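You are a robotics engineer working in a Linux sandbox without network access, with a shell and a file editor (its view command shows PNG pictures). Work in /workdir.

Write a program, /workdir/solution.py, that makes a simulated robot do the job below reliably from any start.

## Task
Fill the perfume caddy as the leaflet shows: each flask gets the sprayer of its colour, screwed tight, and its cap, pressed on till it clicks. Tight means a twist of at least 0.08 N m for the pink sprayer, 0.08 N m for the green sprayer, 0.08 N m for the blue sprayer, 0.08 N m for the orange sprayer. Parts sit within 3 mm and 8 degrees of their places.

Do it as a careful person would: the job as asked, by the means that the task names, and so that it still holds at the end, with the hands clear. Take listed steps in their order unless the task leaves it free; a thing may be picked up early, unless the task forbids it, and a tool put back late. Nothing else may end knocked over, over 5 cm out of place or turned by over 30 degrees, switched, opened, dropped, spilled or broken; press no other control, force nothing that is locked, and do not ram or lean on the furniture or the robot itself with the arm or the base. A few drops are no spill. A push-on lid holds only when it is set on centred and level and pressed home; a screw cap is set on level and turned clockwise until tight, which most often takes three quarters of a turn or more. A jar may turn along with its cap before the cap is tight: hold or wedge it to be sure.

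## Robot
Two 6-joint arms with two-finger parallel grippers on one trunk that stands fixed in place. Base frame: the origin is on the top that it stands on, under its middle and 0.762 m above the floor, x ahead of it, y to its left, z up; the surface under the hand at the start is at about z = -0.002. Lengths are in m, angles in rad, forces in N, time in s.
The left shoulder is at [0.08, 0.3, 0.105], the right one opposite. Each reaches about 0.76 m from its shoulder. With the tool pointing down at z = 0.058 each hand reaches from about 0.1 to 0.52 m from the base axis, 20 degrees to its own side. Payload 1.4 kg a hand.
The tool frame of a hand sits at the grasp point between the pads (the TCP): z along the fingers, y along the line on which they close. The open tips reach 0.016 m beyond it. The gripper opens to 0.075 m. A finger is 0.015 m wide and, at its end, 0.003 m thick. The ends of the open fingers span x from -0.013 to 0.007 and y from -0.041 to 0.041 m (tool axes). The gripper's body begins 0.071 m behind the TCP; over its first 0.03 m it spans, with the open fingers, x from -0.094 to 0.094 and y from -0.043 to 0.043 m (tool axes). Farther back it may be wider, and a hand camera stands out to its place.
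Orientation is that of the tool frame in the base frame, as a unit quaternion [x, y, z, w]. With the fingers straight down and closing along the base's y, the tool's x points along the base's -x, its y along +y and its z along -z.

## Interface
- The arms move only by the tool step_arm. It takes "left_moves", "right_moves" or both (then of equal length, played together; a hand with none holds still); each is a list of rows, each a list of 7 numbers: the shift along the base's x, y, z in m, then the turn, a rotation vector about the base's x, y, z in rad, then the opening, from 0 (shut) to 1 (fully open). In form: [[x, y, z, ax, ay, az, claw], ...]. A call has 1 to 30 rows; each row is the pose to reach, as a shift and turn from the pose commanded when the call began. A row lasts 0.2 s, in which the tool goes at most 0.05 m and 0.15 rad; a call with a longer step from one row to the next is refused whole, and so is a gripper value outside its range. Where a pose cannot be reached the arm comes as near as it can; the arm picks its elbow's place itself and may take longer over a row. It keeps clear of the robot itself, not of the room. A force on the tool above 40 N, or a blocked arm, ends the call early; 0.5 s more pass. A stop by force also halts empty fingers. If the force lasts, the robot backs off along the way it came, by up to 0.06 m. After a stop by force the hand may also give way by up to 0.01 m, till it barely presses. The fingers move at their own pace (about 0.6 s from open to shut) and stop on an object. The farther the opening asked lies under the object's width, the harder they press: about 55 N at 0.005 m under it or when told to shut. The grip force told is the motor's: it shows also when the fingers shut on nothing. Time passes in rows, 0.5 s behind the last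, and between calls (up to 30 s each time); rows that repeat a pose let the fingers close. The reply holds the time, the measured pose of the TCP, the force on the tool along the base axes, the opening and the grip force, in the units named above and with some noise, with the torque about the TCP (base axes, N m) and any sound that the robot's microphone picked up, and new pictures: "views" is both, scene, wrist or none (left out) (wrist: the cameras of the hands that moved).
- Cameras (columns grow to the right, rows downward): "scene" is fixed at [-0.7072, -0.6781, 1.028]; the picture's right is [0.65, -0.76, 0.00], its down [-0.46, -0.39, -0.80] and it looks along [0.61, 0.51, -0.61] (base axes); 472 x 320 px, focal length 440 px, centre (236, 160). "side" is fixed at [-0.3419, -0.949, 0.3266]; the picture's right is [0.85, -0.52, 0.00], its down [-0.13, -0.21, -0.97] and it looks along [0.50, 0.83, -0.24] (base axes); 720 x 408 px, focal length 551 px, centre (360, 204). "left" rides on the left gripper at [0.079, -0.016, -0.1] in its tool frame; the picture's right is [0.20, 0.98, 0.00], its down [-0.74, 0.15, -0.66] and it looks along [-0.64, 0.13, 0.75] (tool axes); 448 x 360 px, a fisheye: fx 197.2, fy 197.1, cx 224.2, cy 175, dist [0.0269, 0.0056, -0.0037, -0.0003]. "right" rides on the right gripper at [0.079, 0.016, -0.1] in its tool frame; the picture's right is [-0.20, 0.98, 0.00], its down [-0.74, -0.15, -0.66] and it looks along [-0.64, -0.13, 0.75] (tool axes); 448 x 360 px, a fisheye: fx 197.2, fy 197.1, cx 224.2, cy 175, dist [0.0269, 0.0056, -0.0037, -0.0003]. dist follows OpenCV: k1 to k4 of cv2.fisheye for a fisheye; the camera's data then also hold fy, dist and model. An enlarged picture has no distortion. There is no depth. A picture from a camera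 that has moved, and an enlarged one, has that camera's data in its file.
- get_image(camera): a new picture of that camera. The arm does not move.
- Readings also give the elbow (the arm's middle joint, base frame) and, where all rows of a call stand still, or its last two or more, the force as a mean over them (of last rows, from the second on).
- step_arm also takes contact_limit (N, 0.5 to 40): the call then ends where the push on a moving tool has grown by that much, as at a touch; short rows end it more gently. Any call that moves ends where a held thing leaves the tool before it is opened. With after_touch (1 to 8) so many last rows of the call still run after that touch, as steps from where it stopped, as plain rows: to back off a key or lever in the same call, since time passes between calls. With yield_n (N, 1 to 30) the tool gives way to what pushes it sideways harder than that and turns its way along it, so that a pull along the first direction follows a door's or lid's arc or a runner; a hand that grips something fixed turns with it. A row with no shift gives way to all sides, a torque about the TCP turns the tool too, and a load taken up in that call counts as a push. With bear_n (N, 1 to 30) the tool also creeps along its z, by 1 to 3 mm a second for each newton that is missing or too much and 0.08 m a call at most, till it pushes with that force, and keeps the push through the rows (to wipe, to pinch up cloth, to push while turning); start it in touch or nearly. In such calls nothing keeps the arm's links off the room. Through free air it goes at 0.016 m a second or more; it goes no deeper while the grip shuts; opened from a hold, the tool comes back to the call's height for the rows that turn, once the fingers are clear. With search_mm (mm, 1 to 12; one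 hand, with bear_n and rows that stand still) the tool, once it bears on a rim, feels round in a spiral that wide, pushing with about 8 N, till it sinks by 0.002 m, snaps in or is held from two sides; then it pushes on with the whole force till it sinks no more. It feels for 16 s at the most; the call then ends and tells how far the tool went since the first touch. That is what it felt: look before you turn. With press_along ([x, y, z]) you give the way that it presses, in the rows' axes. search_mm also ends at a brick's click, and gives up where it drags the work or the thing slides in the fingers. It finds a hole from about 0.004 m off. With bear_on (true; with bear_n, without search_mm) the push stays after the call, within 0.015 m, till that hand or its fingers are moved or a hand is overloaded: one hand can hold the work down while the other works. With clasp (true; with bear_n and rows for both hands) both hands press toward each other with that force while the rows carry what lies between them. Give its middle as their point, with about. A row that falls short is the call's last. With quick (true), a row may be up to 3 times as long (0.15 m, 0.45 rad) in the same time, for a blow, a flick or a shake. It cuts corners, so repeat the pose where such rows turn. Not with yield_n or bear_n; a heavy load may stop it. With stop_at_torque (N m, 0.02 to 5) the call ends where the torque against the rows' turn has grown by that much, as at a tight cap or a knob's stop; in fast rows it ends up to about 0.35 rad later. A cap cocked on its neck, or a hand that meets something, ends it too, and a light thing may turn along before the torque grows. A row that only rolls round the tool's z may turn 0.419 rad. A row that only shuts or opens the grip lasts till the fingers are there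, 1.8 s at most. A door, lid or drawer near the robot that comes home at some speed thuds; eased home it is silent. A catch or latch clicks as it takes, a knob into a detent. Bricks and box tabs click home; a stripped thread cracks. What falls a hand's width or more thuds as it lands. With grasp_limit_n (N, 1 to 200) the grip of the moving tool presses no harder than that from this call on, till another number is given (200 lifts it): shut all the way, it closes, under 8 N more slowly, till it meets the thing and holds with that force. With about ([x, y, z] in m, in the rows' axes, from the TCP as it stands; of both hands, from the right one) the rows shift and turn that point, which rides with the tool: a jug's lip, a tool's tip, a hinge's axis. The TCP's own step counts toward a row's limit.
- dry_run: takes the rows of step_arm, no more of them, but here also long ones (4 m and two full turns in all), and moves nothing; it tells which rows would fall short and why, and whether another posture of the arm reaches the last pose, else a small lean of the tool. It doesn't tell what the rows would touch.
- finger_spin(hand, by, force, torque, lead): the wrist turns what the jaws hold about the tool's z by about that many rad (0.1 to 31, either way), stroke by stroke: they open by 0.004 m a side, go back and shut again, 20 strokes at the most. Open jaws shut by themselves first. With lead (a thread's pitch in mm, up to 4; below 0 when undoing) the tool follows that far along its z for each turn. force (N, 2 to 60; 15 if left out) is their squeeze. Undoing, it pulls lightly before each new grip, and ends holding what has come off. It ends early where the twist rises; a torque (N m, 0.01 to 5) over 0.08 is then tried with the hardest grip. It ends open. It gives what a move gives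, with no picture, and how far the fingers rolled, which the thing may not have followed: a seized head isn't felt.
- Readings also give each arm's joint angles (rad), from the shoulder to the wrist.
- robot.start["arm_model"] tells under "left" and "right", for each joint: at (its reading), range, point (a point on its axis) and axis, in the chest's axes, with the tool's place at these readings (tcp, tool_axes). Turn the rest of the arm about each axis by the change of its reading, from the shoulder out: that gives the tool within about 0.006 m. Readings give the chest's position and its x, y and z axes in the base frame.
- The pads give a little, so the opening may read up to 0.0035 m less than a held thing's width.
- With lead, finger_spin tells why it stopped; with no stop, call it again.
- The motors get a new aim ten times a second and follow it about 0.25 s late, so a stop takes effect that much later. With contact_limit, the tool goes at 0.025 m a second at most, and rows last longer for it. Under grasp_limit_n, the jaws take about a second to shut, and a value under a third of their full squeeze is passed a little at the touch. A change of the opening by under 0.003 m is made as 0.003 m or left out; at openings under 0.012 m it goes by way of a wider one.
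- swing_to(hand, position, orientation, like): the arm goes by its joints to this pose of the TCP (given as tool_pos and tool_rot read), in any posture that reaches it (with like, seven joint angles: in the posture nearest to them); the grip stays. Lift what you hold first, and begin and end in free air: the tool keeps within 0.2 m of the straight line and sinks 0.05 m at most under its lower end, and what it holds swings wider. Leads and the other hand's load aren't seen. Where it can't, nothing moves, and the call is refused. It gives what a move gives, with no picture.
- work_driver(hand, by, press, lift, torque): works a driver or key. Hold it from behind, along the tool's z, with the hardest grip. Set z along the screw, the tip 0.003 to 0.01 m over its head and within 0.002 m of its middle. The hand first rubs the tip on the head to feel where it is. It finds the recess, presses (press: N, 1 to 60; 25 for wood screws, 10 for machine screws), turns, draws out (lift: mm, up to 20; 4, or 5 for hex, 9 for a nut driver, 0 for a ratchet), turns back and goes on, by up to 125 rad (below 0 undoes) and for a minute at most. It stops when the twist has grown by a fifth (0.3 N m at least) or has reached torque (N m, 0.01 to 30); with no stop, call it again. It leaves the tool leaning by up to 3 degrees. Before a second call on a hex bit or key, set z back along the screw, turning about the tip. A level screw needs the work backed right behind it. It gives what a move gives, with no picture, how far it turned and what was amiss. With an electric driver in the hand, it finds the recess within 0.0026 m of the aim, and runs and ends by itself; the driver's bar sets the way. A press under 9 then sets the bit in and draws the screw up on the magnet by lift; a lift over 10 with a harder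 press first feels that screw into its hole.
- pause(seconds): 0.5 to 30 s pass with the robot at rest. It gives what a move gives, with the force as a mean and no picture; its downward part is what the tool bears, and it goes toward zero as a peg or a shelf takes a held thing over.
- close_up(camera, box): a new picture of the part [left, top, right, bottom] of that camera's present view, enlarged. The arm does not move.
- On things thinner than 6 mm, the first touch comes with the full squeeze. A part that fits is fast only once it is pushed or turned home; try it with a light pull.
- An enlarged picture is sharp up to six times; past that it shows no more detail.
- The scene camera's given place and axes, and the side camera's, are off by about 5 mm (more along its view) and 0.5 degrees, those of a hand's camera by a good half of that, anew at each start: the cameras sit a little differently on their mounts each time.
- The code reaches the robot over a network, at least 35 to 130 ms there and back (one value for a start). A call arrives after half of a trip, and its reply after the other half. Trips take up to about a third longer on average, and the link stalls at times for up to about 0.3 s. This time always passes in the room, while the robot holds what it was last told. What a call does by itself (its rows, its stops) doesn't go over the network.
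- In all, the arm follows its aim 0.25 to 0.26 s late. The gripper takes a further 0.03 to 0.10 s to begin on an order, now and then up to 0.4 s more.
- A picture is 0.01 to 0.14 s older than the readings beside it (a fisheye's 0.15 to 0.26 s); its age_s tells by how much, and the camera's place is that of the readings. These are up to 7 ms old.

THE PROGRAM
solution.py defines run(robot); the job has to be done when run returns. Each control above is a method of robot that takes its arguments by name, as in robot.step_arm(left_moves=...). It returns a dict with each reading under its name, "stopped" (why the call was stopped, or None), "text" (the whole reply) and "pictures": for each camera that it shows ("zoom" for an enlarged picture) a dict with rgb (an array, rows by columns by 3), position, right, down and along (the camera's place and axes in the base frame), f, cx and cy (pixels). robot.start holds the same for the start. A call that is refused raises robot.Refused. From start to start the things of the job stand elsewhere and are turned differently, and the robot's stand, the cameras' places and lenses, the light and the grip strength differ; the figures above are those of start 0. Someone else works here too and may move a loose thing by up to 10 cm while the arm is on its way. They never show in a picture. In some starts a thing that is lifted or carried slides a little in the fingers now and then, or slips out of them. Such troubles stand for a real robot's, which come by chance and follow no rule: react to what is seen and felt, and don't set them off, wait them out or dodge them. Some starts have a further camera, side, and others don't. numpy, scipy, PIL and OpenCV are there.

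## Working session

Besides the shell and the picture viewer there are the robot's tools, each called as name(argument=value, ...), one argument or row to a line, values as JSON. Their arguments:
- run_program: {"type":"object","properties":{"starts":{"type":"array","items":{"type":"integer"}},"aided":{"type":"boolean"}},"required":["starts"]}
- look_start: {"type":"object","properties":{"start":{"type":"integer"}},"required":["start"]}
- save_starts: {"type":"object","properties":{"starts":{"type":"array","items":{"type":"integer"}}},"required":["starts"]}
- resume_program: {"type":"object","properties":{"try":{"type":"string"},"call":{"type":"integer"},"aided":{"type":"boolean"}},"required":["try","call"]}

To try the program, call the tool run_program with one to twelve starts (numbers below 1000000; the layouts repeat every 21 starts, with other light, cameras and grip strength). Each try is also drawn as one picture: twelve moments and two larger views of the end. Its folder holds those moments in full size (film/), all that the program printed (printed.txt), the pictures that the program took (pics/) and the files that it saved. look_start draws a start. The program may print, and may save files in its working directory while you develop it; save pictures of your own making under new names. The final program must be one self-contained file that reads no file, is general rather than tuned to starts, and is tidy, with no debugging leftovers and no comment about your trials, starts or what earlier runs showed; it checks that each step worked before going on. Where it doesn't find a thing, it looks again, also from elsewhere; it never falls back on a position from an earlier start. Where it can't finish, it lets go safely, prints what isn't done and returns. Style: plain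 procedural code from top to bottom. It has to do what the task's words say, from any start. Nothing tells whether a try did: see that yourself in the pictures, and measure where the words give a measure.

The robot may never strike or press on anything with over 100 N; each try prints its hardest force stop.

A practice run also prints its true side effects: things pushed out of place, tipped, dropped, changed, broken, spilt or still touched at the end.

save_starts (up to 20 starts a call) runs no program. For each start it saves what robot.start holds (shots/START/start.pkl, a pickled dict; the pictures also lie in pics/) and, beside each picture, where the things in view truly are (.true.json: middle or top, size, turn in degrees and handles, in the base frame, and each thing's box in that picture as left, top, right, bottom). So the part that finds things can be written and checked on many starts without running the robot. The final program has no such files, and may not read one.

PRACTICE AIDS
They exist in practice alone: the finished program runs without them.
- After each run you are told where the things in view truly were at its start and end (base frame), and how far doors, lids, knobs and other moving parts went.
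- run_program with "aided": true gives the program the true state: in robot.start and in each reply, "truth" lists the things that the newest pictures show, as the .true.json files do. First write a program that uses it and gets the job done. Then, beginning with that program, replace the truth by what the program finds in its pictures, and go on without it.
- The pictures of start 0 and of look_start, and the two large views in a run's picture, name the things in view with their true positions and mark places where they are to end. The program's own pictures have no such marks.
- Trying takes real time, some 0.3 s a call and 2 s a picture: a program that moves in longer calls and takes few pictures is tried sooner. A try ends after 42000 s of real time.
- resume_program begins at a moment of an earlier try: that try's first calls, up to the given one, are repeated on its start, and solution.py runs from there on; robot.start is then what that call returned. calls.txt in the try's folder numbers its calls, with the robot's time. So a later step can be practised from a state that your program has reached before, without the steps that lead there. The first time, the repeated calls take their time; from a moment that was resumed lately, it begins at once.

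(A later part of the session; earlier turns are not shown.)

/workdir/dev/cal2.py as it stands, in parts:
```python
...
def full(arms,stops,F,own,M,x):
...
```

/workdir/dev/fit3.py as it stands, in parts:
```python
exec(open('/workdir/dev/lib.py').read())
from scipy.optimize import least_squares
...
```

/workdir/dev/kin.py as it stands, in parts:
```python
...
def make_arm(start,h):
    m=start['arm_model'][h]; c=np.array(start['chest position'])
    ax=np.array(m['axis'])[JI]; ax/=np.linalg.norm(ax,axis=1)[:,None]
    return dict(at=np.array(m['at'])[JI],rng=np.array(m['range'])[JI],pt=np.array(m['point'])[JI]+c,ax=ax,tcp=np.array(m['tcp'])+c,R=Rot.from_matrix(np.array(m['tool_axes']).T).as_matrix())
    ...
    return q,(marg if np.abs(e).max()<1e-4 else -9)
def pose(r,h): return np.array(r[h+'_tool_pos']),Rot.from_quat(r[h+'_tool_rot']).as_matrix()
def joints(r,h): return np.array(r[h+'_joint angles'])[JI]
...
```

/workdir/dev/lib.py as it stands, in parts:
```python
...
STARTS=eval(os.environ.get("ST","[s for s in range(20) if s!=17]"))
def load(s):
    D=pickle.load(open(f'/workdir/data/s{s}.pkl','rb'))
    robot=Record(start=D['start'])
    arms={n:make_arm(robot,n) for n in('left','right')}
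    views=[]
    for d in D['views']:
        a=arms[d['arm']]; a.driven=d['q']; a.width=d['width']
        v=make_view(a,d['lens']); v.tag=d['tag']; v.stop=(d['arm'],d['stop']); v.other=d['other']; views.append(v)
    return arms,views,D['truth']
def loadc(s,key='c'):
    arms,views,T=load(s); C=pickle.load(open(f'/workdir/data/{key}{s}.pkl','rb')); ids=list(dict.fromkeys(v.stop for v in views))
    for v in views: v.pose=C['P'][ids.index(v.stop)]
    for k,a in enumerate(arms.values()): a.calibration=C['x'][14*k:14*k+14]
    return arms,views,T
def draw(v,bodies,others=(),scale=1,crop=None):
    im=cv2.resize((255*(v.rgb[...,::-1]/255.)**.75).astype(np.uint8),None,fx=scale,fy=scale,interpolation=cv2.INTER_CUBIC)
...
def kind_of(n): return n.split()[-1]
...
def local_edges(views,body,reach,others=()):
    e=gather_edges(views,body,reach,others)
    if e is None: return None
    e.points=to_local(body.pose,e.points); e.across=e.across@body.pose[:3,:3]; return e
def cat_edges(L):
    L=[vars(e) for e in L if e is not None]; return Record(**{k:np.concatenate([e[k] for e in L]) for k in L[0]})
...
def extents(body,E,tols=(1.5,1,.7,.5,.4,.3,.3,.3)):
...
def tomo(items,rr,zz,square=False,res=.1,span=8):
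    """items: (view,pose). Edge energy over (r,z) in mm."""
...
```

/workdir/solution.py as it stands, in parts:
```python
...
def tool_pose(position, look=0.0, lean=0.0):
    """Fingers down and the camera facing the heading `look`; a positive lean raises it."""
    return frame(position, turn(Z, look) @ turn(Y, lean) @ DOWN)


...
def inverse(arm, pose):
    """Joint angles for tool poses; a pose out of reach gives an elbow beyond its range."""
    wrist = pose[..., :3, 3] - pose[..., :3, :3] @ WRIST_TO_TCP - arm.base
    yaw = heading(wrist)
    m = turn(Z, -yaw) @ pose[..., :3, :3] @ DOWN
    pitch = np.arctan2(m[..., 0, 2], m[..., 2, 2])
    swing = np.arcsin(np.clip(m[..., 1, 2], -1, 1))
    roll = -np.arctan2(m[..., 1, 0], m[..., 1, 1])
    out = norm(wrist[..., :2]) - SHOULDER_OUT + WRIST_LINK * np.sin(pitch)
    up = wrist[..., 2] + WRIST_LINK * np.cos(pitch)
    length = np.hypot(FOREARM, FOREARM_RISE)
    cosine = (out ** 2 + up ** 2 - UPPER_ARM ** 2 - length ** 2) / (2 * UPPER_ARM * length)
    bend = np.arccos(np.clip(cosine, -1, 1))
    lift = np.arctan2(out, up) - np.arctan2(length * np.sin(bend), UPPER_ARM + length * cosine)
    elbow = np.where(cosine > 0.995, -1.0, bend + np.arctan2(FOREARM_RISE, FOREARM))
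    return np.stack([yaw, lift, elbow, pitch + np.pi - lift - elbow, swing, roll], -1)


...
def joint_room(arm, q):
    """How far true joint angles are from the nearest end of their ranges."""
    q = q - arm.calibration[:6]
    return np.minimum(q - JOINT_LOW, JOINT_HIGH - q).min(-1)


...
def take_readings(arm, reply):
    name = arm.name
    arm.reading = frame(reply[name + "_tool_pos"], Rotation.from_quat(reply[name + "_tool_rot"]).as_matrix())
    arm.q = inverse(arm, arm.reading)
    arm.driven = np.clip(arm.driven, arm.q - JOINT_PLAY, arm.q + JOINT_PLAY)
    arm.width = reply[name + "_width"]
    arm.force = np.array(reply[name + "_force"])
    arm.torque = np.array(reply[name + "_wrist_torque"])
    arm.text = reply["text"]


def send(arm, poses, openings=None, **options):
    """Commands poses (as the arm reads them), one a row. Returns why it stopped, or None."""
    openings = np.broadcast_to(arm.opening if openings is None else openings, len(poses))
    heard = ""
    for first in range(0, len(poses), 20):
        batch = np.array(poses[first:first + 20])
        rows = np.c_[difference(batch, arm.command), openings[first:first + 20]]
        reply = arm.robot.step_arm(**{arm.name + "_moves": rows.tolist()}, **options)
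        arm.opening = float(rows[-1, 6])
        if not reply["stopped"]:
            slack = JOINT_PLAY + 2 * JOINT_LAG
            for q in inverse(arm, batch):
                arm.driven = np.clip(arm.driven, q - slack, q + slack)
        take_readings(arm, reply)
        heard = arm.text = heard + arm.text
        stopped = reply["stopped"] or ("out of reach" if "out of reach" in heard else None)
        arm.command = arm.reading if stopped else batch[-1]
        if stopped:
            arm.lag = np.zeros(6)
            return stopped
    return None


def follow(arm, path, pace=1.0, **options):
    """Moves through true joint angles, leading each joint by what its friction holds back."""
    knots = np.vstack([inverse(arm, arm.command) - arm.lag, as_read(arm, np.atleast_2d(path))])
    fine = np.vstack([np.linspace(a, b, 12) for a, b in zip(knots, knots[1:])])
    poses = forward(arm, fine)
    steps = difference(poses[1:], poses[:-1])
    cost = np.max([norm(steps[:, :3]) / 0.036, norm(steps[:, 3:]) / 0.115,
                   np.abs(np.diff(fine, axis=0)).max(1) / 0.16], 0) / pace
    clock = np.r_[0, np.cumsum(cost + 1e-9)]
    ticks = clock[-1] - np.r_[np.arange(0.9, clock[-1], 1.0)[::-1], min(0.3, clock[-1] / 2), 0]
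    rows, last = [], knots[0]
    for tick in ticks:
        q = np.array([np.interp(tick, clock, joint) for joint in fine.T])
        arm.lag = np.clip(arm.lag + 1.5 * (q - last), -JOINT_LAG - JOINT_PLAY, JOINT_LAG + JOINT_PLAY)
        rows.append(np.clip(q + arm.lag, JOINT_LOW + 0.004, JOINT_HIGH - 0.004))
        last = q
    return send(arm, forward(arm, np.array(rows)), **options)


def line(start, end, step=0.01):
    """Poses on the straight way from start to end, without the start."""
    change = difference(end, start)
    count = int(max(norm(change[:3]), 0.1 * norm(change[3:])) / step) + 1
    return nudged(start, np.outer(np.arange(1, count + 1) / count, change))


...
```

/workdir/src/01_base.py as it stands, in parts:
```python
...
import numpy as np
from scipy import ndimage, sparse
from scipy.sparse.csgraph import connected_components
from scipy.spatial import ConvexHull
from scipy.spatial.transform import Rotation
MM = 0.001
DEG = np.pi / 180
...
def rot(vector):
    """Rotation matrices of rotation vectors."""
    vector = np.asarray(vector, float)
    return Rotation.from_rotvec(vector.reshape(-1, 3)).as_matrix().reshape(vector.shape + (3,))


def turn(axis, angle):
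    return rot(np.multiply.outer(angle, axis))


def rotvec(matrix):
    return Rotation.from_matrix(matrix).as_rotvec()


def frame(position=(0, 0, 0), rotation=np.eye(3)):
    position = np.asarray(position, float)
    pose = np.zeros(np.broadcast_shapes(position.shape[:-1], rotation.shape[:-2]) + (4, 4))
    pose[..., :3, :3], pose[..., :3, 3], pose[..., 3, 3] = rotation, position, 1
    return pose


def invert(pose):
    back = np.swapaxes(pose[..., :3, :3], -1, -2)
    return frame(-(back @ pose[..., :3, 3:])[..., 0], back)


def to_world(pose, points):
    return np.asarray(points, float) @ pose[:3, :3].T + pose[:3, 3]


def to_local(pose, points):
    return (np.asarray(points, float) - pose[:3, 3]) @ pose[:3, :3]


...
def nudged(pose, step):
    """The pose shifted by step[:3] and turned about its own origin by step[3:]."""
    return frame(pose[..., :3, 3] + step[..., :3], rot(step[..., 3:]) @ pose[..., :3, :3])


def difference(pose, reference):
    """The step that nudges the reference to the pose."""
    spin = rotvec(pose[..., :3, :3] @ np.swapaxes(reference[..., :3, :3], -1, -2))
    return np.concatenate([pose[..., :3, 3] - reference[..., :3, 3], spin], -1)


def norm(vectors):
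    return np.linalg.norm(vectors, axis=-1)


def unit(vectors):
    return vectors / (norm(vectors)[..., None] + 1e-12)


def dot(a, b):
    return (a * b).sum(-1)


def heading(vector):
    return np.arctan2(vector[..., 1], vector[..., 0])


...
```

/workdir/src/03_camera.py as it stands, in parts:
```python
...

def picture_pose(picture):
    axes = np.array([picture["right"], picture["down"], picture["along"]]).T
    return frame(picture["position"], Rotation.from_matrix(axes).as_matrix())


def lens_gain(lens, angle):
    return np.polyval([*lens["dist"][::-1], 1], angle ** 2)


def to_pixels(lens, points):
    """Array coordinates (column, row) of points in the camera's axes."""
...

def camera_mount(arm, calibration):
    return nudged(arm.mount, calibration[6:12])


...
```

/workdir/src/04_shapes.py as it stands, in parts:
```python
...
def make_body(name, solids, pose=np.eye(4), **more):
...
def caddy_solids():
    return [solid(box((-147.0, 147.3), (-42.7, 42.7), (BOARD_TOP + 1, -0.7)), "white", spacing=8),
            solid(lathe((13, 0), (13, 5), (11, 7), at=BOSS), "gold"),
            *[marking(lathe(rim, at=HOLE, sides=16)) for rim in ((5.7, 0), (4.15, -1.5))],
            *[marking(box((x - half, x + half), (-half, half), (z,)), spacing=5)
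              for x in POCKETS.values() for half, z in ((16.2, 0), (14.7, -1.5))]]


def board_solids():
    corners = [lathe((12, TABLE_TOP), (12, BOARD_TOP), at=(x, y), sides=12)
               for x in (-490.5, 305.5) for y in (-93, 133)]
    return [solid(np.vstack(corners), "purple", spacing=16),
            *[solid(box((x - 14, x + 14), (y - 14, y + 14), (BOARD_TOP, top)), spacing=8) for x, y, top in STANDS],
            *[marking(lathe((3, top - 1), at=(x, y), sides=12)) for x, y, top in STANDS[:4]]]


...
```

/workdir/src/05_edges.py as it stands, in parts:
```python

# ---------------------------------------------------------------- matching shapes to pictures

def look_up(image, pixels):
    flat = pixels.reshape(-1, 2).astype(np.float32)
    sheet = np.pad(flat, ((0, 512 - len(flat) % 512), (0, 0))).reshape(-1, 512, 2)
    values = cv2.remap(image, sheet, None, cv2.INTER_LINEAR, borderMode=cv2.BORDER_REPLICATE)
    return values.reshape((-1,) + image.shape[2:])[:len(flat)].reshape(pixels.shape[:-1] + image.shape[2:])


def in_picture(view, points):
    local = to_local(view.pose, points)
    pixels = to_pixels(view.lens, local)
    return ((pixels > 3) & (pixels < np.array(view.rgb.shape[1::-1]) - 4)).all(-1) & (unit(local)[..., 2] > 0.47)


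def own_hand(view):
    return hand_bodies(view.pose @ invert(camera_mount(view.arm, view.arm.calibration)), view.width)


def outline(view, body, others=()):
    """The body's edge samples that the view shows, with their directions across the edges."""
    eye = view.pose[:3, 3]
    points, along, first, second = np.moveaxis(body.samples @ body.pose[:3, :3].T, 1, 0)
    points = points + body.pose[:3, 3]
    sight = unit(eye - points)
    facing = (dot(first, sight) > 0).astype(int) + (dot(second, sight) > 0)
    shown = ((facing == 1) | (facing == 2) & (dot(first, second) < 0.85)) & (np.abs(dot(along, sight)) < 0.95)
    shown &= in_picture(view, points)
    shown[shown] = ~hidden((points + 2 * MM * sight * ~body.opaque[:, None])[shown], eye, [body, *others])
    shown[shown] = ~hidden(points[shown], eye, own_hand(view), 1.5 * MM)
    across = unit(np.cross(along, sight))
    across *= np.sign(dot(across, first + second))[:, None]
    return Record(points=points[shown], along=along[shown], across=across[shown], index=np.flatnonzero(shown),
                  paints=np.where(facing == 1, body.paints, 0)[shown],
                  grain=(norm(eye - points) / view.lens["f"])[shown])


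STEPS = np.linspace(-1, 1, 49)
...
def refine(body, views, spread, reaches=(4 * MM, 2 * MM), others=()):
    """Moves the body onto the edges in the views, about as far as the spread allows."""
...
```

```bash
cd /workdir && cat > /tmp/a.py <<'E'
exec(open('dev/lib.py').read())
for s in (0,5,12):
    D=pickle.load(open(f'data/s{s}.pkl','rb'))
    for h in('left','right'):
        M=np.array([invert(d['reading'])@picture_pose(d['lens']) for d in D['views'] if d['arm']==h and d['tag']=='wide'])
        print(s,h,np.median(M[:,:3,3],0)*1000,M[:,:3,3].std(0)*1000,np.median(rotvec(M[:,:3,:3]),0)/DEG,rotvec(M[:,:3,:3]).std(0)/DEG, M[0,:3,3]*1000)
        M=np.array([invert(d['reading'])@picture_pose(d['lens']) for d in D['views'] if d['arm']==h and d['tag']=='tile'])
        print(s,h,np.median(M[:,:3,3],0)*1000,M[:,:3,3].std(0)*1000)
print({k:v for k,v in D['views'][0]['lens'].items() if k!='rgb'})
E
python3 /tmp/a.py; head -c 1500 runs/009_start21/calls.txt
```

```text
0 left [ 79.35 -17.32 -99.39] [0.13 0.18 0.21] [-34.41 -27.98  74.71] [0.06 0.08 0.04] [ 79.63 -17.24 -99.22]
0 left [ 79.35 -17.32 -99.39] [0.13 0.18 0.21]
0 right [ 79.58  16.3  -98.13] [0.17 0.1  0.17] [-29.54 -36.27  96.83] [0.06 0.08 0.05] [ 79.52  16.24 -98.26]
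0 right [ 79.58  16.3  -98.13] [0.17 0.1  0.17]
5 left [ 79.2  -17.34 -99.33] [0.21 0.16 0.19] [-34.4  -27.99  74.75] [0.07 0.08 0.05] [ 79.13 -17.14 -99.44]
5 left [ 79.2  -17.34 -99.33] [0.21 0.16 0.19]
5 right [ 79.55  16.2  -98.2 ] [0.13 0.17 0.2 ] [-29.56 -36.3   96.87] [0.08 0.09 0.06] [ 79.39  16.3  -98.41]
5 right [ 79.55  16.2  -98.2 ] [0.13 0.15 0.2 ]
12 left [ 79.28 -17.3  -99.45] [0.11 0.14 0.17] [-34.33 -27.88  74.69] [0.09 0.1  0.05] [ 78.97 -17.19 -99.55]
12 left [ 79.28 -17.3  -99.45] [0.11 0.14 0.17]
12 right [ 79.54  16.38 -98.18] [0.2  0.19 0.15] [-29.5  -36.16  96.81] [0.09 0.09 0.05] [ 79.39  16.41 -98.29]
12 right [ 79.54  16.38 -98.18] [0.2  0.19 0.15]
{'position': array([ 0.19, -0.28,  0.25]), 'right': array([ 0.2 ,  0.98, -0.  ]), 'down': array([ 0.74, -0.15,  0.65]), 'along': array([ 0.64, -0.13, -0.76]), 'f': 197.2, 'cx': 224.2, 'cy': 175.0, 'fy': 197.1, 'dist': array([ 0.03,  0.01, -0.  , -0.  ]), 'model': 'fisheye', 'age_s': 0.221}
1 1.2 s step_arm
2 3.0 s step_arm
3 4.0 s step_arm
4 4.8 s step_arm
5 4.9 s get_image
6 5.0 s close_up
7 5.0 s close_up
8 5.2 s close_up
9 5.2 s close_up
10 5.3 s close_up
11 5.4 s close_up
12 6.8 s step_arm
13 6.9 s close_up
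14 7.0 s get_image
15 8.6 s step_arm
16 8.7 s close_up
17 8.8 s get_image
18 10.4 s step_arm
19 10.5 s close_up
20 10.6 s get_image
21 10.7 s close_up
22 12.3 s step_arm
23 12.3 s close_up
24 12.4 s get_image
25 12.5 s close_up
26 14.2 s step_arm
27 14.2 s close_up
28 14.3 s get_image
29 14.4 s close_up
30 16.4 s step_arm
31 18.0 s step_arm
32 18.8 s step_arm
33 18.9 s get_image
34 19.0 s close_up
35 19.1 s close_up
36 19.2 s close_up
37 19.3 s close_up
38 21.9 s step_arm
39 22.7 s step_arm
40 22.8 s get_image
41 22.9 s close_up
42 23.0 s close_up
43 25.9 s step_arm
44 26.7 s step_arm
45 26.8 s get_image
46 26.9 s close_up
47 27.0 s close_up
48 27.1 s close_up
49 27.2 s close_up
50 27.3 s close_up
51 27.4 s close_up
52 31.6 s step_arm
53 32.4 s step_arm
54 32.5 s get_image
55 32.6 s close_up
56 32.7 s close_up
57 36.3 s step_arm
58 37.1 s step_arm
59 37.1 s get_image
60 37.2 s close_up
61 37.3 s close_up
62 39.1 s step_arm
63 39.9 s step_arm
64 40.0 s get_image
65 40.1 s close_up
66 40.2 s close_up
67 42.0 s step_arm
68 42.8 s step_arm
69 42.9 s get_image
70 43.0 s close_up
71 43.1 s close_up
72 44.5 s step_arm
73 44.6 s close_up
74 44.7 s get_image
75 46.3 s step_arm
76 46.4 s close_up
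77 46.5 s get_image
78 48.1 s step_arm
79 48.1 s close_up
80 48.2 s 
```

```bash
cd /workdir && mkdir -p old && cp -r src old/src1 && python3 - <<'E'
s=open('src/01_base.py').read()
s=s.replace("from scipy import ndimage, sparse\nfrom scipy.sparse.csgraph import connected_components\nfrom scipy.spatial import ConvexHull","from scipy import ndimage\nfrom scipy.linalg import block_diag\nfrom scipy.spatial import ConvexHull, cKDTree")
open('src/01_base.py','w').write(s)
E
cat > src/02_arm.py <<'E'


# ---------------------------------------------------------------- arms

DOWN = np.diag([-1.0, 1.0, -1.0])
SHOULDER_OUT, UPPER_ARM, FOREARM, FOREARM_RISE, WRIST_LINK = 0.02, 0.264, 0.245, 0.06, 0.074
WRIST_TO_TCP = np.array([0.044, 0.0, 0.1663])
FULL_OPENING = 0.075
JOINT_LOW = np.array([-2.5, -1.536, 0.035, -1.536, -1.536, -2.059])
JOINT_HIGH = np.array([2.5, 2.059, 3.054, 1.536, 1.536, 2.059])
JOINT_LAG = np.array([0.22, 0.5, 0.3, 0.22, 0.2, 0.25]) * DEG
JOINT_PLAY = np.array([0.15, 0.03, 0.02, 0.04, 0.06, 0.06]) * DEG
JOINT_SLACK = np.array([0.09, 0.06, 0.06, 0.08, 0.09, 0.09]) * DEG

# A calibration holds joint offsets, the camera's and the base's misplacement, and joint flexes.
OFFSETS, MOUNT, BASE, FLEXES = slice(0, 6), slice(6, 12), slice(12, 18), slice(18, 22)
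CALIBRATION_UNITS = np.repeat([DEG, DEG, MM, DEG, MM, DEG, 0.001], [3, 3, 3, 3, 3, 3, 4])
CALIBRATION_MEAN = CALIBRATION_UNITS * [0, 0.3, -0.4, 0.7, 0, 0, 0, 0, 0, 0, 0, 0,
                                        2, 0, -3, 0, -0.9, 0, 7, 9, 63, 73]
CALIBRATION_SPREAD = CALIBRATION_UNITS * [0.7, 0.6, 0.7, 3, 2, 3.5, 2.2, 2.2, 2.6, 0.25, 0.25, 0.25,
                                          12, 4, 3, 0.3, 0.4, 0.01, 3, 6, 20, 20]


def tool_pose(position, look=0.0, lean=0.0):
    """Fingers down and the camera facing the heading `look`; a positive lean raises it."""
    return frame(position, turn(Z, look) @ turn(Y, lean) @ DOWN)


def arm_points(q):
    """Shoulder, elbow, forearm end, wrist centre and wrist link axes, seen from the arm's base."""
    plane = turn(Z, q[..., 0])
    shoulder = plane @ (SHOULDER_OUT * X)
    elbow = shoulder + plane @ turn(Y, q[..., 1]) @ (UPPER_ARM * Z)
    end = elbow + plane @ turn(Y, q[..., 1] + q[..., 2]) @ np.array([-FOREARM_RISE, 0, FOREARM])
    link = plane @ turn(Y, q[..., 1:4].sum(-1) - np.pi)
    return shoulder, elbow, end, end - link @ (WRIST_LINK * Z), link


def forward(base, q):
    *_, wrist, link = arm_points(q)
    rotation = link @ turn(X, -q[..., 4]) @ turn(Z, -q[..., 5]) @ DOWN
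    return base @ frame(wrist + rotation @ WRIST_TO_TCP, rotation)


def inverse(base, pose):
    """Joint angles for tool poses; a pose out of reach gives an elbow beyond its range."""
    pose = invert(base) @ pose
    wrist = pose[..., :3, 3] - pose[..., :3, :3] @ WRIST_TO_TCP
    yaw = heading(wrist)
    m = turn(Z, -yaw) @ pose[..., :3, :3] @ DOWN
    pitch = np.arctan2(m[..., 0, 2], m[..., 2, 2])
    swing = np.arcsin(np.clip(m[..., 1, 2], -1, 1))
    roll = -np.arctan2(m[..., 1, 0], m[..., 1, 1])
    out = norm(wrist[..., :2]) - SHOULDER_OUT + WRIST_LINK * np.sin(pitch)
    up = wrist[..., 2] + WRIST_LINK * np.cos(pitch)
    length = np.hypot(FOREARM, FOREARM_RISE)
    cosine = (out ** 2 + up ** 2 - UPPER_ARM ** 2 - length ** 2) / (2 * UPPER_ARM * length)
    bend = np.arccos(np.clip(cosine, -1, 1))
    lift = np.arctan2(out, up) - np.arctan2(length * np.sin(bend), UPPER_ARM + length * cosine)
    elbow = np.where(cosine > 0.995, -1.0, bend + np.arctan2(FOREARM_RISE, FOREARM))
    return np.stack([yaw, lift, elbow, pitch + np.pi - lift - elbow, swing, roll], -1)


def joint_error(q, calibration):
    """True minus read joint angles: fixed offsets, and flex under the arm's weight."""
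    shoulder, elbow, end, wrist, link = arm_points(q)
    hand = (forward(np.eye(4), q) @ np.array([-0.03, 0, -0.09, 1]))[..., :3]
    arms = [hand + 0.6 * end + 1.2 * elbow - 2.8 * shoulder, hand + 0.8 * end - 1.8 * elbow, hand - end, hand - wrist]
    axes = [link[..., 1]] * 3 + [-link[..., 0]]
    moments = np.stack([dot(axis, np.cross(Z, lever)) for axis, lever in zip(axes, arms)], -1)
    error = np.zeros(q.shape) + calibration[OFFSETS]
    error[..., 1:5] += calibration[FLEXES] * moments
    error[..., 3:5] += 0.06 * DEG * np.tanh(moments[..., 2:] / 0.005)
    return error


def set_calibration(arm, calibration):
    arm.calibration = calibration
    arm.base = nudged(arm.given_base, calibration[BASE])
    arm.mount = nudged(arm.given_mount, calibration[MOUNT])


def as_read(arm, q):
    return q - arm.slack - joint_error(q - arm.calibration[OFFSETS], arm.calibration)


def joint_room(arm, q):
    """How far true joint angles are from the nearest end of their ranges."""
    q = q - arm.calibration[OFFSETS]
    return np.minimum(q - JOINT_LOW, JOINT_HIGH - q).min(-1)


def joints(arm):
    return arm.driven + arm.slack + joint_error(arm.driven, arm.calibration)


def tool(arm):
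    return forward(arm.base, joints(arm))


def read_pose(reply, name):
    return frame(reply[name + "_tool_pos"], Rotation.from_quat(reply[name + "_tool_rot"]).as_matrix())


def make_arm(robot, name):
    start = robot.start
    points, lens = start["arm_model"][name]["point"], start["pictures"][name]
    base = frame(np.round(np.add(start["chest position"], [*points[0][:2], points[1][2]]), 3))
    side, pose = np.sign(base[1, 3]), read_pose(start, name)
    camera_axes = rot(rotvec(np.transpose([lens["right"], lens["down"], lens["along"]])))
    arm = Record(robot=robot, name=name, side=side, lens=lens, given_base=base,
                 given_mount=frame([0.079, -side * 0.016, -0.1], pose[:3, :3].T @ camera_axes),
                 doubt=np.diag(CALIBRATION_SPREAD ** 2), command=pose, driven=inverse(base, pose),
                 lag=np.zeros(6), slack=np.zeros(6), opening=FULL_OPENING, held=None)
    set_calibration(arm, CALIBRATION_MEAN)
    take_readings(arm, start)
    return arm


def take_readings(arm, reply):
    arm.reading = read_pose(reply, arm.name)
    arm.q = inverse(arm.given_base, arm.reading)
    arm.driven = np.clip(arm.driven, arm.q - JOINT_PLAY, arm.q + JOINT_PLAY)
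    arm.width = reply[arm.name + "_width"]
    arm.force = np.array(reply[arm.name + "_force"])
    arm.torque = np.array(reply[arm.name + "_wrist_torque"])
    arm.text = reply["text"]


def send(arm, poses, opening=None, **options):
    """Commands poses (as the arm reads them), one a row. Returns why it stopped, or None."""
    arm.opening = arm.opening if opening is None else float(np.clip(opening, 0, FULL_OPENING))
    heard = ""
    for first in range(0, len(poses), 20):
        batch = np.array(poses[first:first + 20])
        rows = np.c_[difference(batch, arm.command), np.full(len(batch), arm.opening / FULL_OPENING)]
        reply = arm.robot.step_arm(**{arm.name + "_moves": rows.tolist()}, **options)
        if not reply["stopped"]:
            slack = JOINT_PLAY + 2 * JOINT_LAG
            for q in inverse(arm.given_base, batch):
                arm.driven = np.clip(arm.driven, q - slack, q + slack)
        take_readings(arm, reply)
        heard = arm.text = heard + arm.text
        stopped = reply["stopped"] or ("out of reach" if "out of reach" in heard else None)
        arm.command = arm.reading if stopped else batch[-1]
        if stopped:
            arm.lag = np.zeros(6)
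            return stopped
    return None


def follow(arm, path, pace=1.0, **options):
    """Moves through true joint angles, leading each joint by what its friction holds back."""
    knots = np.vstack([inverse(arm.given_base, arm.command) - arm.lag, as_read(arm, np.atleast_2d(path))])
    fine = np.vstack([np.linspace(a, b, 12) for a, b in zip(knots, knots[1:])])
    poses = forward(arm.given_base, fine)
    steps = difference(poses[1:], poses[:-1])
    cost = np.max([norm(steps[:, :3]) / 0.036, norm(steps[:, 3:]) / 0.115,
                   np.abs(np.diff(fine, axis=0)).max(1) / 0.16], 0) / pace
    clock = np.r_[0, np.cumsum(cost + 1e-9)]
    ticks = clock[-1] - np.r_[np.arange(0.9, clock[-1], 1.0)[::-1], min(0.3, clock[-1] / 2), 0]
    rows, last = [], knots[0]
    for tick in ticks:
        q = np.array([np.interp(tick, clock, joint) for joint in fine.T])
        arm.lag = np.clip(arm.lag + 1.5 * (q - last), -JOINT_LAG - JOINT_PLAY, JOINT_LAG + JOINT_PLAY)
        rows.append(np.clip(q + arm.lag, JOINT_LOW + 0.004, JOINT_HIGH - 0.004))
        last = q
    return send(arm, forward(arm.given_base, np.array(rows)), **options)


def line(start, end, step=0.01):
    """Poses on the straight way from start to end, without the start."""
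    change = difference(end, start)
    count = int(max(norm(change[:3]), 0.1 * norm(change[3:])) / step) + 1
    return nudged(start, np.outer(np.arange(1, count + 1) / count, change))
E
python3 - <<'E'
s=open('/workdir/src/03_camera.py').read()
a=s.index('def picture_pose'); b=s.index('def lens_gain'); s=s[:a]+s[b:]
a=s.index('def camera_mount')
s=s[:a]+'''def look_up(image, pixels):
    flat = pixels.reshape(-1, 2).astype(np.float32)
    sheet = np.pad(flat, ((0, 512 - len(flat) % 512), (0, 0))).reshape(-1, 512, 2)
    values = cv2.remap(image, sheet, None, cv2.INTER_LINEAR, borderMode=cv2.BORDER_REPLICATE)
    return values.reshape((-1,) + image.shape[2:])[:len(flat)].reshape(pixels.shape[:-1] + image.shape[2:])


def in_picture(view, points):
    local = to_local(view.pose, points)
    pixels = to_pixels(view.lens, local)
    return ((pixels > 3) & (pixels < np.array(view.rgb.shape[1::-1]) - 4)).all(-1) & (unit(local)[..., 2] > 0.47)


def make_view(arm, picture):
    return Record(arm=arm, lens=picture, rgb=np.ascontiguousarray(picture["rgb"]), width=arm.width,
                  pose=tool(arm) @ arm.mount)


def wide_view(arm):
    return make_view(arm, arm.robot.get_image(camera=arm.name)["pictures"][arm.name])


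def zoom_view(arm, box):
    reply = arm.robot.close_up(camera=arm.name, box=[int(edge) for edge in box])
    return make_view(arm, reply["pictures"]["zoom"])


def view_of(arm, points, border=5):
    """An enlarged picture that holds the points, or None if they are out of sight."""
    height, width = arm.lens["rgb"].shape[:2]
    pixels = to_pixels(arm.lens, to_local(tool(arm) @ arm.mount, points))
    middle, half = (pixels.max(0) + pixels.min(0)) / 2, np.maximum(np.ptp(pixels, axis=0) / 2 + border, 24)
    low, high = np.maximum(middle - half, 0), np.minimum(middle + half, [width, height])
    return zoom_view(arm, [*low, *high]) if (high - low).min() > 16 else None
'''
open('/workdir/src/03_camera.py','w').write(s)
s=open('/workdir/src/05_edges.py').read()
a=s.index('def look_up'); b=s.index('def own_hand'); s=s[:a]+s[b:]
s=s.replace("invert(camera_mount(view.arm, view.arm.calibration))","invert(view.arm.mount)")
open('/workdir/src/05_edges.py','w').write(s)
s=open('/workdir/dev/lib.py').read()
s=s.replace("v.tag=d['tag'];","v.tag=d['tag']; v.q=d['q'];").replace("    for k,a in enumerate(arms.values()): a.calibration=C['x'][14*k:14*k+14]","    for k,a in enumerate(arms.values()):\n        if key=='f': a.mount=nudged(C['mount'][k],C['x'][14*k+6:14*k+12])\n        else: set_calibration(a,C['cal'][k])")
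open('/workdir/dev/lib.py','w').write(s)
E
cat > dev/fitparts.py <<'E'
# fit every part from its truth (in the kinematics-free frame f) -> data/pN.pkl
exec(open('/workdir/dev/lib.py').read())
SOL=dict(flask=flask_solids,sprayer=sprayer_solids,cap=cap_solids,funnel=funnel_solids,dropper=dropper_solids)
def part_body(n,pose=np.eye(4)): return make_body(n,SOL[kind_of(n)](n.split()[0]),pose)
def axis_frame(p,a):
    x=unit(np.cross(Z,a)); return frame(p,np.c_[x,np.cross(a,x),a])
if __name__=='__main__':
  for s in STARTS:
    arms,views,T=loadc(s,'f'); F=pickle.load(open(f'data/f{s}.pkl','rb')); G=F['rig']@invert(F['true']); rig=make_body('rig',caddy_solids()+board_solids(),F['rig']); out={}
    old=pickle.load(open(f'data/p{s}.pkl','rb')) if os.path.exists(f'data/p{s}.pkl') and not os.environ.get('NEW') else None; o=[]
    for n,t in list(T.items())[:14]:
        c=to_world(G,t['centre']); V=[v for v in views if v.tag!='wide' and in_picture(v,c)]; V.sort(key=lambda v:norm(v.pose[:3,3]-c)/v.lens['f']); V=list({v.stop:v for v in V[::-1]}.values())
        V+=[v for v in views if v.tag=='wide' and in_picture(v,c) and norm(v.pose[:3,3]-c)<.35 and len(V)<3]
        b=part_body(n); mid=(b.corners[:,2].max()+b.corners[:,2].min())/2; y=t['yaw']*DEG; ti=t['tilt']*DEG
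        if old: H=[old[n]]
        elif t['tilt']<2: H=[G@frame(t['centre'],turn(Z,y))@frame(-mid*Z)]
        else: H=[G@axis_frame(t['centre'],turn(Z,y+k*np.pi/8)@turn(Y,ti)@Z)@frame(-mid*Z) for k in range(16)]
        R=[]
        for h in H:
            b.pose=h; R.append((refine(b,V,np.r_[.003,.003,.001,.03,.03,.1],(4*MM,2.5*MM,2*MM)[bool(old):],[rig]),len(R),b.pose))
        sc,k,out[n]=max(R); o.append('%s %.2f/%d %.1f'%(kind_of(n)[:2],sc,k,norm(to_world(out[n],mid*Z)-c)*1000))
    print(s,' '.join(o),flush=True); pickle.dump(out,open(f'data/p{s}.pkl','wb'))
E
cat > tools/par.sh <<'E'
#!/bin/bash
export OMP_NUM_THREADS=1 OPENBLAS_NUM_THREADS=1
ST=[0,1,2,3,4,5,6,7,8,9] python3 "$@" > /tmp/o1 2>&1 &
ST=[10,11,12,13,14,15,16,18,19] python3 "$@" > /tmp/o2 2>&1; wait; cat /tmp/o1 /tmp/o2
E
chmod +x tools/par.sh; time tools/par.sh dev/fitparts.py
```

```text
0 fl 0.41/0 3.1 fl 0.44/0 4.2 fl 0.45/0 3.2 fl 0.48/0 3.4 fu 0.63/11 1.5 dr 0.51/0 1.9 sp 0.55/12 2.5 ca 0.48/0 3.0 sp 0.48/12 2.3 ca 0.59/0 3.2 sp 0.55/12 1.4 ca 0.44/0 1.9 sp 0.50/12 1.3 ca 0.49/0 3.4
1 fl 0.47/0 2.9 fl 0.43/0 2.7 fl 0.50/0 2.6 fl 0.56/0 4.1 fu 0.46/0 1.2 dr 0.54/0 1.1 sp 0.51/12 1.5 ca 0.67/0 3.3 sp 0.55/12 2.3 ca 0.45/0 2.1 sp 0.54/12 1.3 ca 0.47/0 0.4 sp 0.59/12 1.2 ca 0.58/0 0.9
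2 fl 0.40/0 3.6 fl 0.43/0 4.8 fl 0.47/0 2.5 fl 0.43/0 2.9 fu 0.46/0 3.5 dr 0.58/0 1.1 sp 0.35/12 2.5 ca 0.43/0 2.7 sp 0.55/12 2.9 ca 0.46/0 1.9 sp 0.48/0 2.5 ca 0.53/0 1.7 sp 0.44/0 2.9 ca 0.51/0 2.1
3 fl 0.45/0 3.4 fl 0.42/0 2.9 fl 0.54/0 4.6 fl 0.46/0 2.6 fu 0.48/0 1.1 dr 0.63/0 0.7 sp 0.48/12 0.7 ca 0.44/0 0.6 sp 0.47/12 0.5 ca 0.51/0 1.1 sp 0.54/12 1.7 ca 0.53/0 0.5 sp 0.63/12 0.8 ca 0.56/0 1.6
4 fl 0.47/0 1.5 fl 0.46/0 2.2 fl 0.54/0 4.5 fl 0.48/0 4.1 fu 0.49/0 1.0 dr 0.55/0 1.1 sp 0.61/12 1.1 ca 0.43/0 2.7 sp 0.45/12 2.1 ca 0.49/0 2.6 sp 0.57/12 1.0 ca 0.46/0 0.7 sp 0.54/12 1.2 ca 0.53/13 1.3
5 fl 0.46/0 2.7 fl 0.44/0 5.0 fl 0.54/0 2.7 fl 0.50/0 2.6 fu 0.53/0 0.5 dr 0.56/0 0.3 sp 0.46/12 1.5 ca 0.39/0 1.4 sp 0.49/12 1.1 ca 0.57/0 1.9 sp 0.41/12 1.0 ca 0.60/0 1.7 sp 0.52/12 1.0 ca 0.51/12 2.4
6 fl 0.35/0 2.4 fl 0.44/0 4.2 fl 0.48/0 1.7 fl 0.48/0 2.6 fu 0.46/0 1.1 dr 0.50/0 2.2 sp 0.44/12 3.2 ca 0.41/0 3.3 sp 0.50/12 3.0 ca 0.54/0 3.8 sp 0.37/0 1.7 ca 0.40/0 2.7 sp 0.53/12 0.8 ca 0.45/0 2.7
7 fl 0.42/0 3.1 fl 0.45/0 3.0 fl 0.49/0 5.0 fl 0.43/0 2.5 fu 0.47/0 1.2 dr 0.58/0 0.8 sp 0.50/12 1.8 ca 0.46/0 2.2 sp 0.50/12 2.6 ca 0.43/0 2.1 sp 0.58/12 0.8 ca 0.48/0 1.4 sp 0.55/12 1.5 ca 0.57/0 2.5
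8 fl 0.41/0 2.3 fl 0.43/0 2.6 fl 0.48/0 4.9 fl 0.49/0 2.5 fu 0.51/0 0.8 dr 0.51/0 0.6 sp 0.50/12 2.6 ca 0.44/0 2.7 sp 0.49/12 1.9 ca 0.56/0 1.6 sp 0.50/12 0.9 ca 0.50/0 0.3 sp 0.53/12 1.0 ca 0.59/0 1.3
9 fl 0.42/0 3.8 fl 0.47/0 4.8 fl 0.42/0 2.7 fl 0.58/12 3.2 fu 0.51/0 0.5 dr 0.56/0 0.7 sp 0.49/12 2.9 ca 0.47/0 2.9 sp 0.51/12 2.9 ca 0.49/0 2.4 sp 0.53/12 1.0 ca 0.44/0 1.3 sp 0.47/0 1.8 ca 0.45/0 1.5
10 fl 0.45/0 4.5 fl 0.44/0 4.4 fl 0.46/0 2.5 fl 0.48/0 1.2 fu 0.58/0 1.2 dr 0.56/0 1.8 sp 0.36/12 3.4 ca 0.47/0 2.4 sp 0.39/12 2.6 ca 0.53/0 3.3 sp 0.66/12 1.7 ca 0.53/0 2.2 sp 0.57/12 1.2 ca 0.54/0 3.0
11 fl 0.46/0 4.2 fl 0.46/0 4.9 fl 0.54/0 5.5 fl 0.56/0 5.2 fu 0.47/0 1.5 dr 0.58/0 1.3 sp 0.45/12 1.7 ca 0.60/0 2.5 sp 0.63/12 3.1 ca 0.50/0 1.4 sp 0.62/12 0.8 ca 0.45/0 3.0 sp 0.58/4 1.5 ca 0.50/0 1.7
12 fl 0.50/0 4.5 fl 0.52/0 2.2 fl 0.54/0 4.7 fl 0.52/0 4.2 fu 0.48/0 1.0 dr 0.47/0 0.8 sp 0.69/12 1.4 ca 0.42/0 0.9 sp 0.59/4 1.8 ca 0.48/0 1.3 sp 0.55/12 0.7 ca 0.50/12 1.4 sp 0.52/12 0.9 ca 0.58/0 0.4
13 fl 0.47/0 2.9 fl 0.45/0 3.1 fl 0.54/0 5.1 fl 0.48/0 3.5 fu 0.50/0 0.8 dr 0.59/0 0.7 sp 0.48/12 2.2 ca 0.48/0 3.1 sp 0.46/12 1.6 ca 0.44/0 3.0 sp 0.52/12 1.2 ca 0.47/0 0.8 sp 0.51/12 0.6 ca 0.54/0 1.7
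14 fl 0.44/0 2.5 fl 0.44/0 2.9 fl 0.45/0 2.4 fl 0.52/0 5.2 fu 0.47/0 1.1 dr 0.54/0 1.1 sp 0.46/12 1.0 ca 0.48/13 1.3 sp 0.46/12 1.2 ca 0.39/0 1.1 sp 0.48/12 1.4 ca 0.45/4 2.0 sp 0.59/12 1.6 ca 0.59/12 1.6
15 fl 0.45/0 4.3 fl 0.35/0 4.9 fl 0.47/0 2.3 fl 0.42/12 1.5 fu 0.56/0 1.4 dr 0.52/0 1.4 sp 0.37/12 1.5 ca 0.42/0 3.4 sp 0.45/12 2.6 ca 0.44/0 3.7 sp 0.50/12 2.0 ca 0.52/0 1.4 sp 0.49/12 0.9 ca 0.42/0 2.5
16 fl 0.43/0 2.5 fl 0.43/0 3.9 fl 0.46/0 3.5 fl 0.52/0 5.6 fu 0.45/3 0.8 dr 0.50/0 2.3 sp 0.43/12 2.0 ca 0.43/0 2.0 sp 0.35/12 2.6 ca 0.56/0 2.0 sp 0.57/12 0.7 ca 0.45/0 3.0 sp 0.53/12 1.0 ca 0.48/0 3.0
18 fl 0.51/0 4.9 fl 0.48/0 3.3 fl 0.52/0 5.7 fl 0.50/0 4.2 fu 0.56/0 1.3 dr 0.57/0 1.6 sp 0.62/4 2.5 ca 0.43/0 3.4 sp 0.50/12 4.3 ca 0.46/0 3.2 sp 0.64/12 1.5 ca 0.53/0 2.3 sp 0.50/12 1.8 ca 0.48/6 3.6
19 fl 0.44/0 3.2 fl 0.45/0 3.9 fl 0.50/0 4.1 fl 0.46/12 2.9 fu 0.45/0 0.9 dr 0.55/0 0.9 sp 0.60/12 3.4 ca 0.41/0 2.8 sp 0.45/12 2.3 ca 0.40/0 4.3 sp 0.50/12 1.6 ca 0.48/0 2.3 sp 0.54/12 0.9 ca 0.53/0 1.8
real	0m40.250s
user	1m17.924s
sys	0m0.735s
```

```bash
cd /workdir && cat > dev/tomo.py <<'E'
__name__='x'; exec(open('dev/fitparts.py').read())
I={k:[] for k in SOL}; E={k:[] for k in SOL}
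for s in STARTS:
    arms,views,T=loadc(s,'f'); F=pickle.load(open(f'data/f{s}.pkl','rb')); P=pickle.load(open(f'data/p{s}.pkl','rb'))
    for n,p in P.items():
        t=T[n]; k=kind_of(n); L=invert(F['rig'])@p; b=part_body(n)
        if k!='sprayer' and not (k=='cap' and t['tilt']>80):
            if t['tilt']>1 or abs(t['foot_top_z'][0]-T['perfume caddy']['foot_top_z'][0])>.002: continue
            L=frame([L[0,3],L[1,3],-.028-b.corners[:,2].min()],turn(Z,heading(L[:3,0])))
        V=[v for v in views if v.tag==n and norm(v.pose[:3,3]-p[:3,3])<.32]; b.pose=F['rig']@L
        if len(V)>2 or k in('funnel','dropper') and len(V)>1: I[k]+=[(v,b.pose) for v in V][:999 if len(I[k])<150 else 0]; E[k].append(local_edges(V,b,3*MM))
ims=[]
for k,rr,zz in(('flask',(0,18),(-37,37)),('sprayer',(0,14),(-57,26)),('cap',(0,16),(-18,18)),('funnel',(0,20),(-22,22)),('dropper',(0,12),(-30,30))):
    print(k,len(I[k]))
    if k=='flask': ims.append(tomo(I[k],rr,zz,True))
    ims.append(tomo(I[k],rr,zz)); extents(part_body('blue '+k),cat_edges(E[k]))
cv2.imwrite('/tmp/m.png',np.hstack([np.pad(i,((0,840-len(i)),(0,5),(0,0)),constant_values=80) for i in ims]))
E
time python3 dev/tomo.py
```

```text
flask 152
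[(14.5, 14.4, 1.0), (11.9, 19.0, 0.9), (14.2, -0.8, 0.8), (11.9, 18.2, 0.8), (15.2, 12.0, 0.7), (15.1, 10.4, 0.7), (14.1, 6.5, 0.7), (14.4, 25.3, 0.6)]
[(15.1, 10.4, 1.0), (14.5, 13.2, 1.0), (15.7, 11.4, 1.0), (14.6, 14.4, 1.0), (15.1, 11.5, 1.0), (14.0, 10.3, 0.9), (12.0, 18.9, 0.9), (14.4, 9.1, 0.9)]
2 blue 26346 merit 0.47 mid [-0.    0.01 -4.46] half [11.57 11.62 21.94] z [-26.4   17.47]
3 white 8889 merit 0.48 mid [13.88  0.05  5.56] half [ 0.06 11.11  6.9 ] z [-1.34 12.46]
4 white 9103 merit 0.53 mid [  0.07 -14.19   6.42] half [11.15  0.06  6.93] z [-0.51 13.35]
5 white 9232 merit 0.53 mid [-14.13   0.01   6.12] half [ 0.06 11.15  7.  ] z [-0.88 13.12]
6 white 9009 merit 0.51 mid [-0.03 14.13  6.3 ] half [11.07  0.06  7.01] z [-0.71 13.31]
sprayer 152
[(10.7, -8.1, 1.0), (8.8, -8.4, 1.0), (7.3, 8.1, 0.8), (7.5, -8.6, 0.8), (6.2, -7.8, 0.8), (7.1, -7.6, 0.8), (5.3, -9.8, 0.8), (3.9, -8.6, 0.7)]
0 blue 8618 merit 0.56 mid [ 0.02 -0.22 -0.34] half [11.06 10.62  7.96] z [-8.29  7.62]
1 steel 7883 merit 0.52 mid [ 0.03 -0.18 14.81] half [6.37 6.25 7.04] z [ 7.77 21.85]
2 white 8496 merit 0.64 mid [  0.01   0.17 -30.45] half [ 1.62  1.4  23.52] z [-53.97  -6.92]
cap 153
[(12.3, 12.9, 1.0), (11.2, 15.2, 1.0), (11.8, -13.2, 0.6), (11.4, -14.1, 0.6), (12.8, 10.2, 0.5), (13.6, 10.3, 0.5), (9.8, 17.4, 0.5), (13.2, 8.8, 0.4)]
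0 blue 20348 merit 0.51 mid [-0.02 -0.02  0.6 ] half [12.51 12.45 13.62] z [-13.02  14.22]
1 None 234 merit 0.66 mid [ -0.05   1.3  -14.25] half [7.01 6.04 0.01] z [-14.26 -14.24]
funnel 33
[(15.7, -8.7, 1.0), (2.9, 5.0, 0.7), (2.3, 4.0, 0.6), (2.0, 3.5, 0.6), (14.9, -10.2, 0.4), (0.6, 0.0, 0.4), (2.6, 18.8, 0.3), (0.8, 1.2, 0.3)]
0 steel 2477 merit 0.56 mid [-0.01  0.04 -4.06] half [16.01 16.02  9.13] z [-13.18   5.07]
1 None 762 merit 0.71 mid [-0.04  0.02 11.55] half [3.05 3.07 6.4 ] z [ 5.15 17.94]
dropper 59
[(8.4, 5.7, 1.0), (8.2, -5.4, 0.9), (5.7, 5.7, 0.8), (8.6, -1.1, 0.3), (5.6, 3.2, 0.3), (3.7, 3.6, 0.3), (5.4, -5.1, 0.3)]
0 gold 1977 merit 0.67 mid [ 0.01 -0.01  0.21] half [8.5  8.5  5.42] z [-5.21  5.62]
1 black 3144 merit 0.49 mid [ 0.01 -0.02 17.01] half [ 6.29  6.25 10.74] z [ 6.27 27.75]
2 None 526 merit 0.71 mid [  0.06  -0.02 -14.95] half [ 3.58  3.61 10.45] z [-25.4  -4.5]
real	0m24.168s
user	0m23.432s
sys	0m0.839s
```

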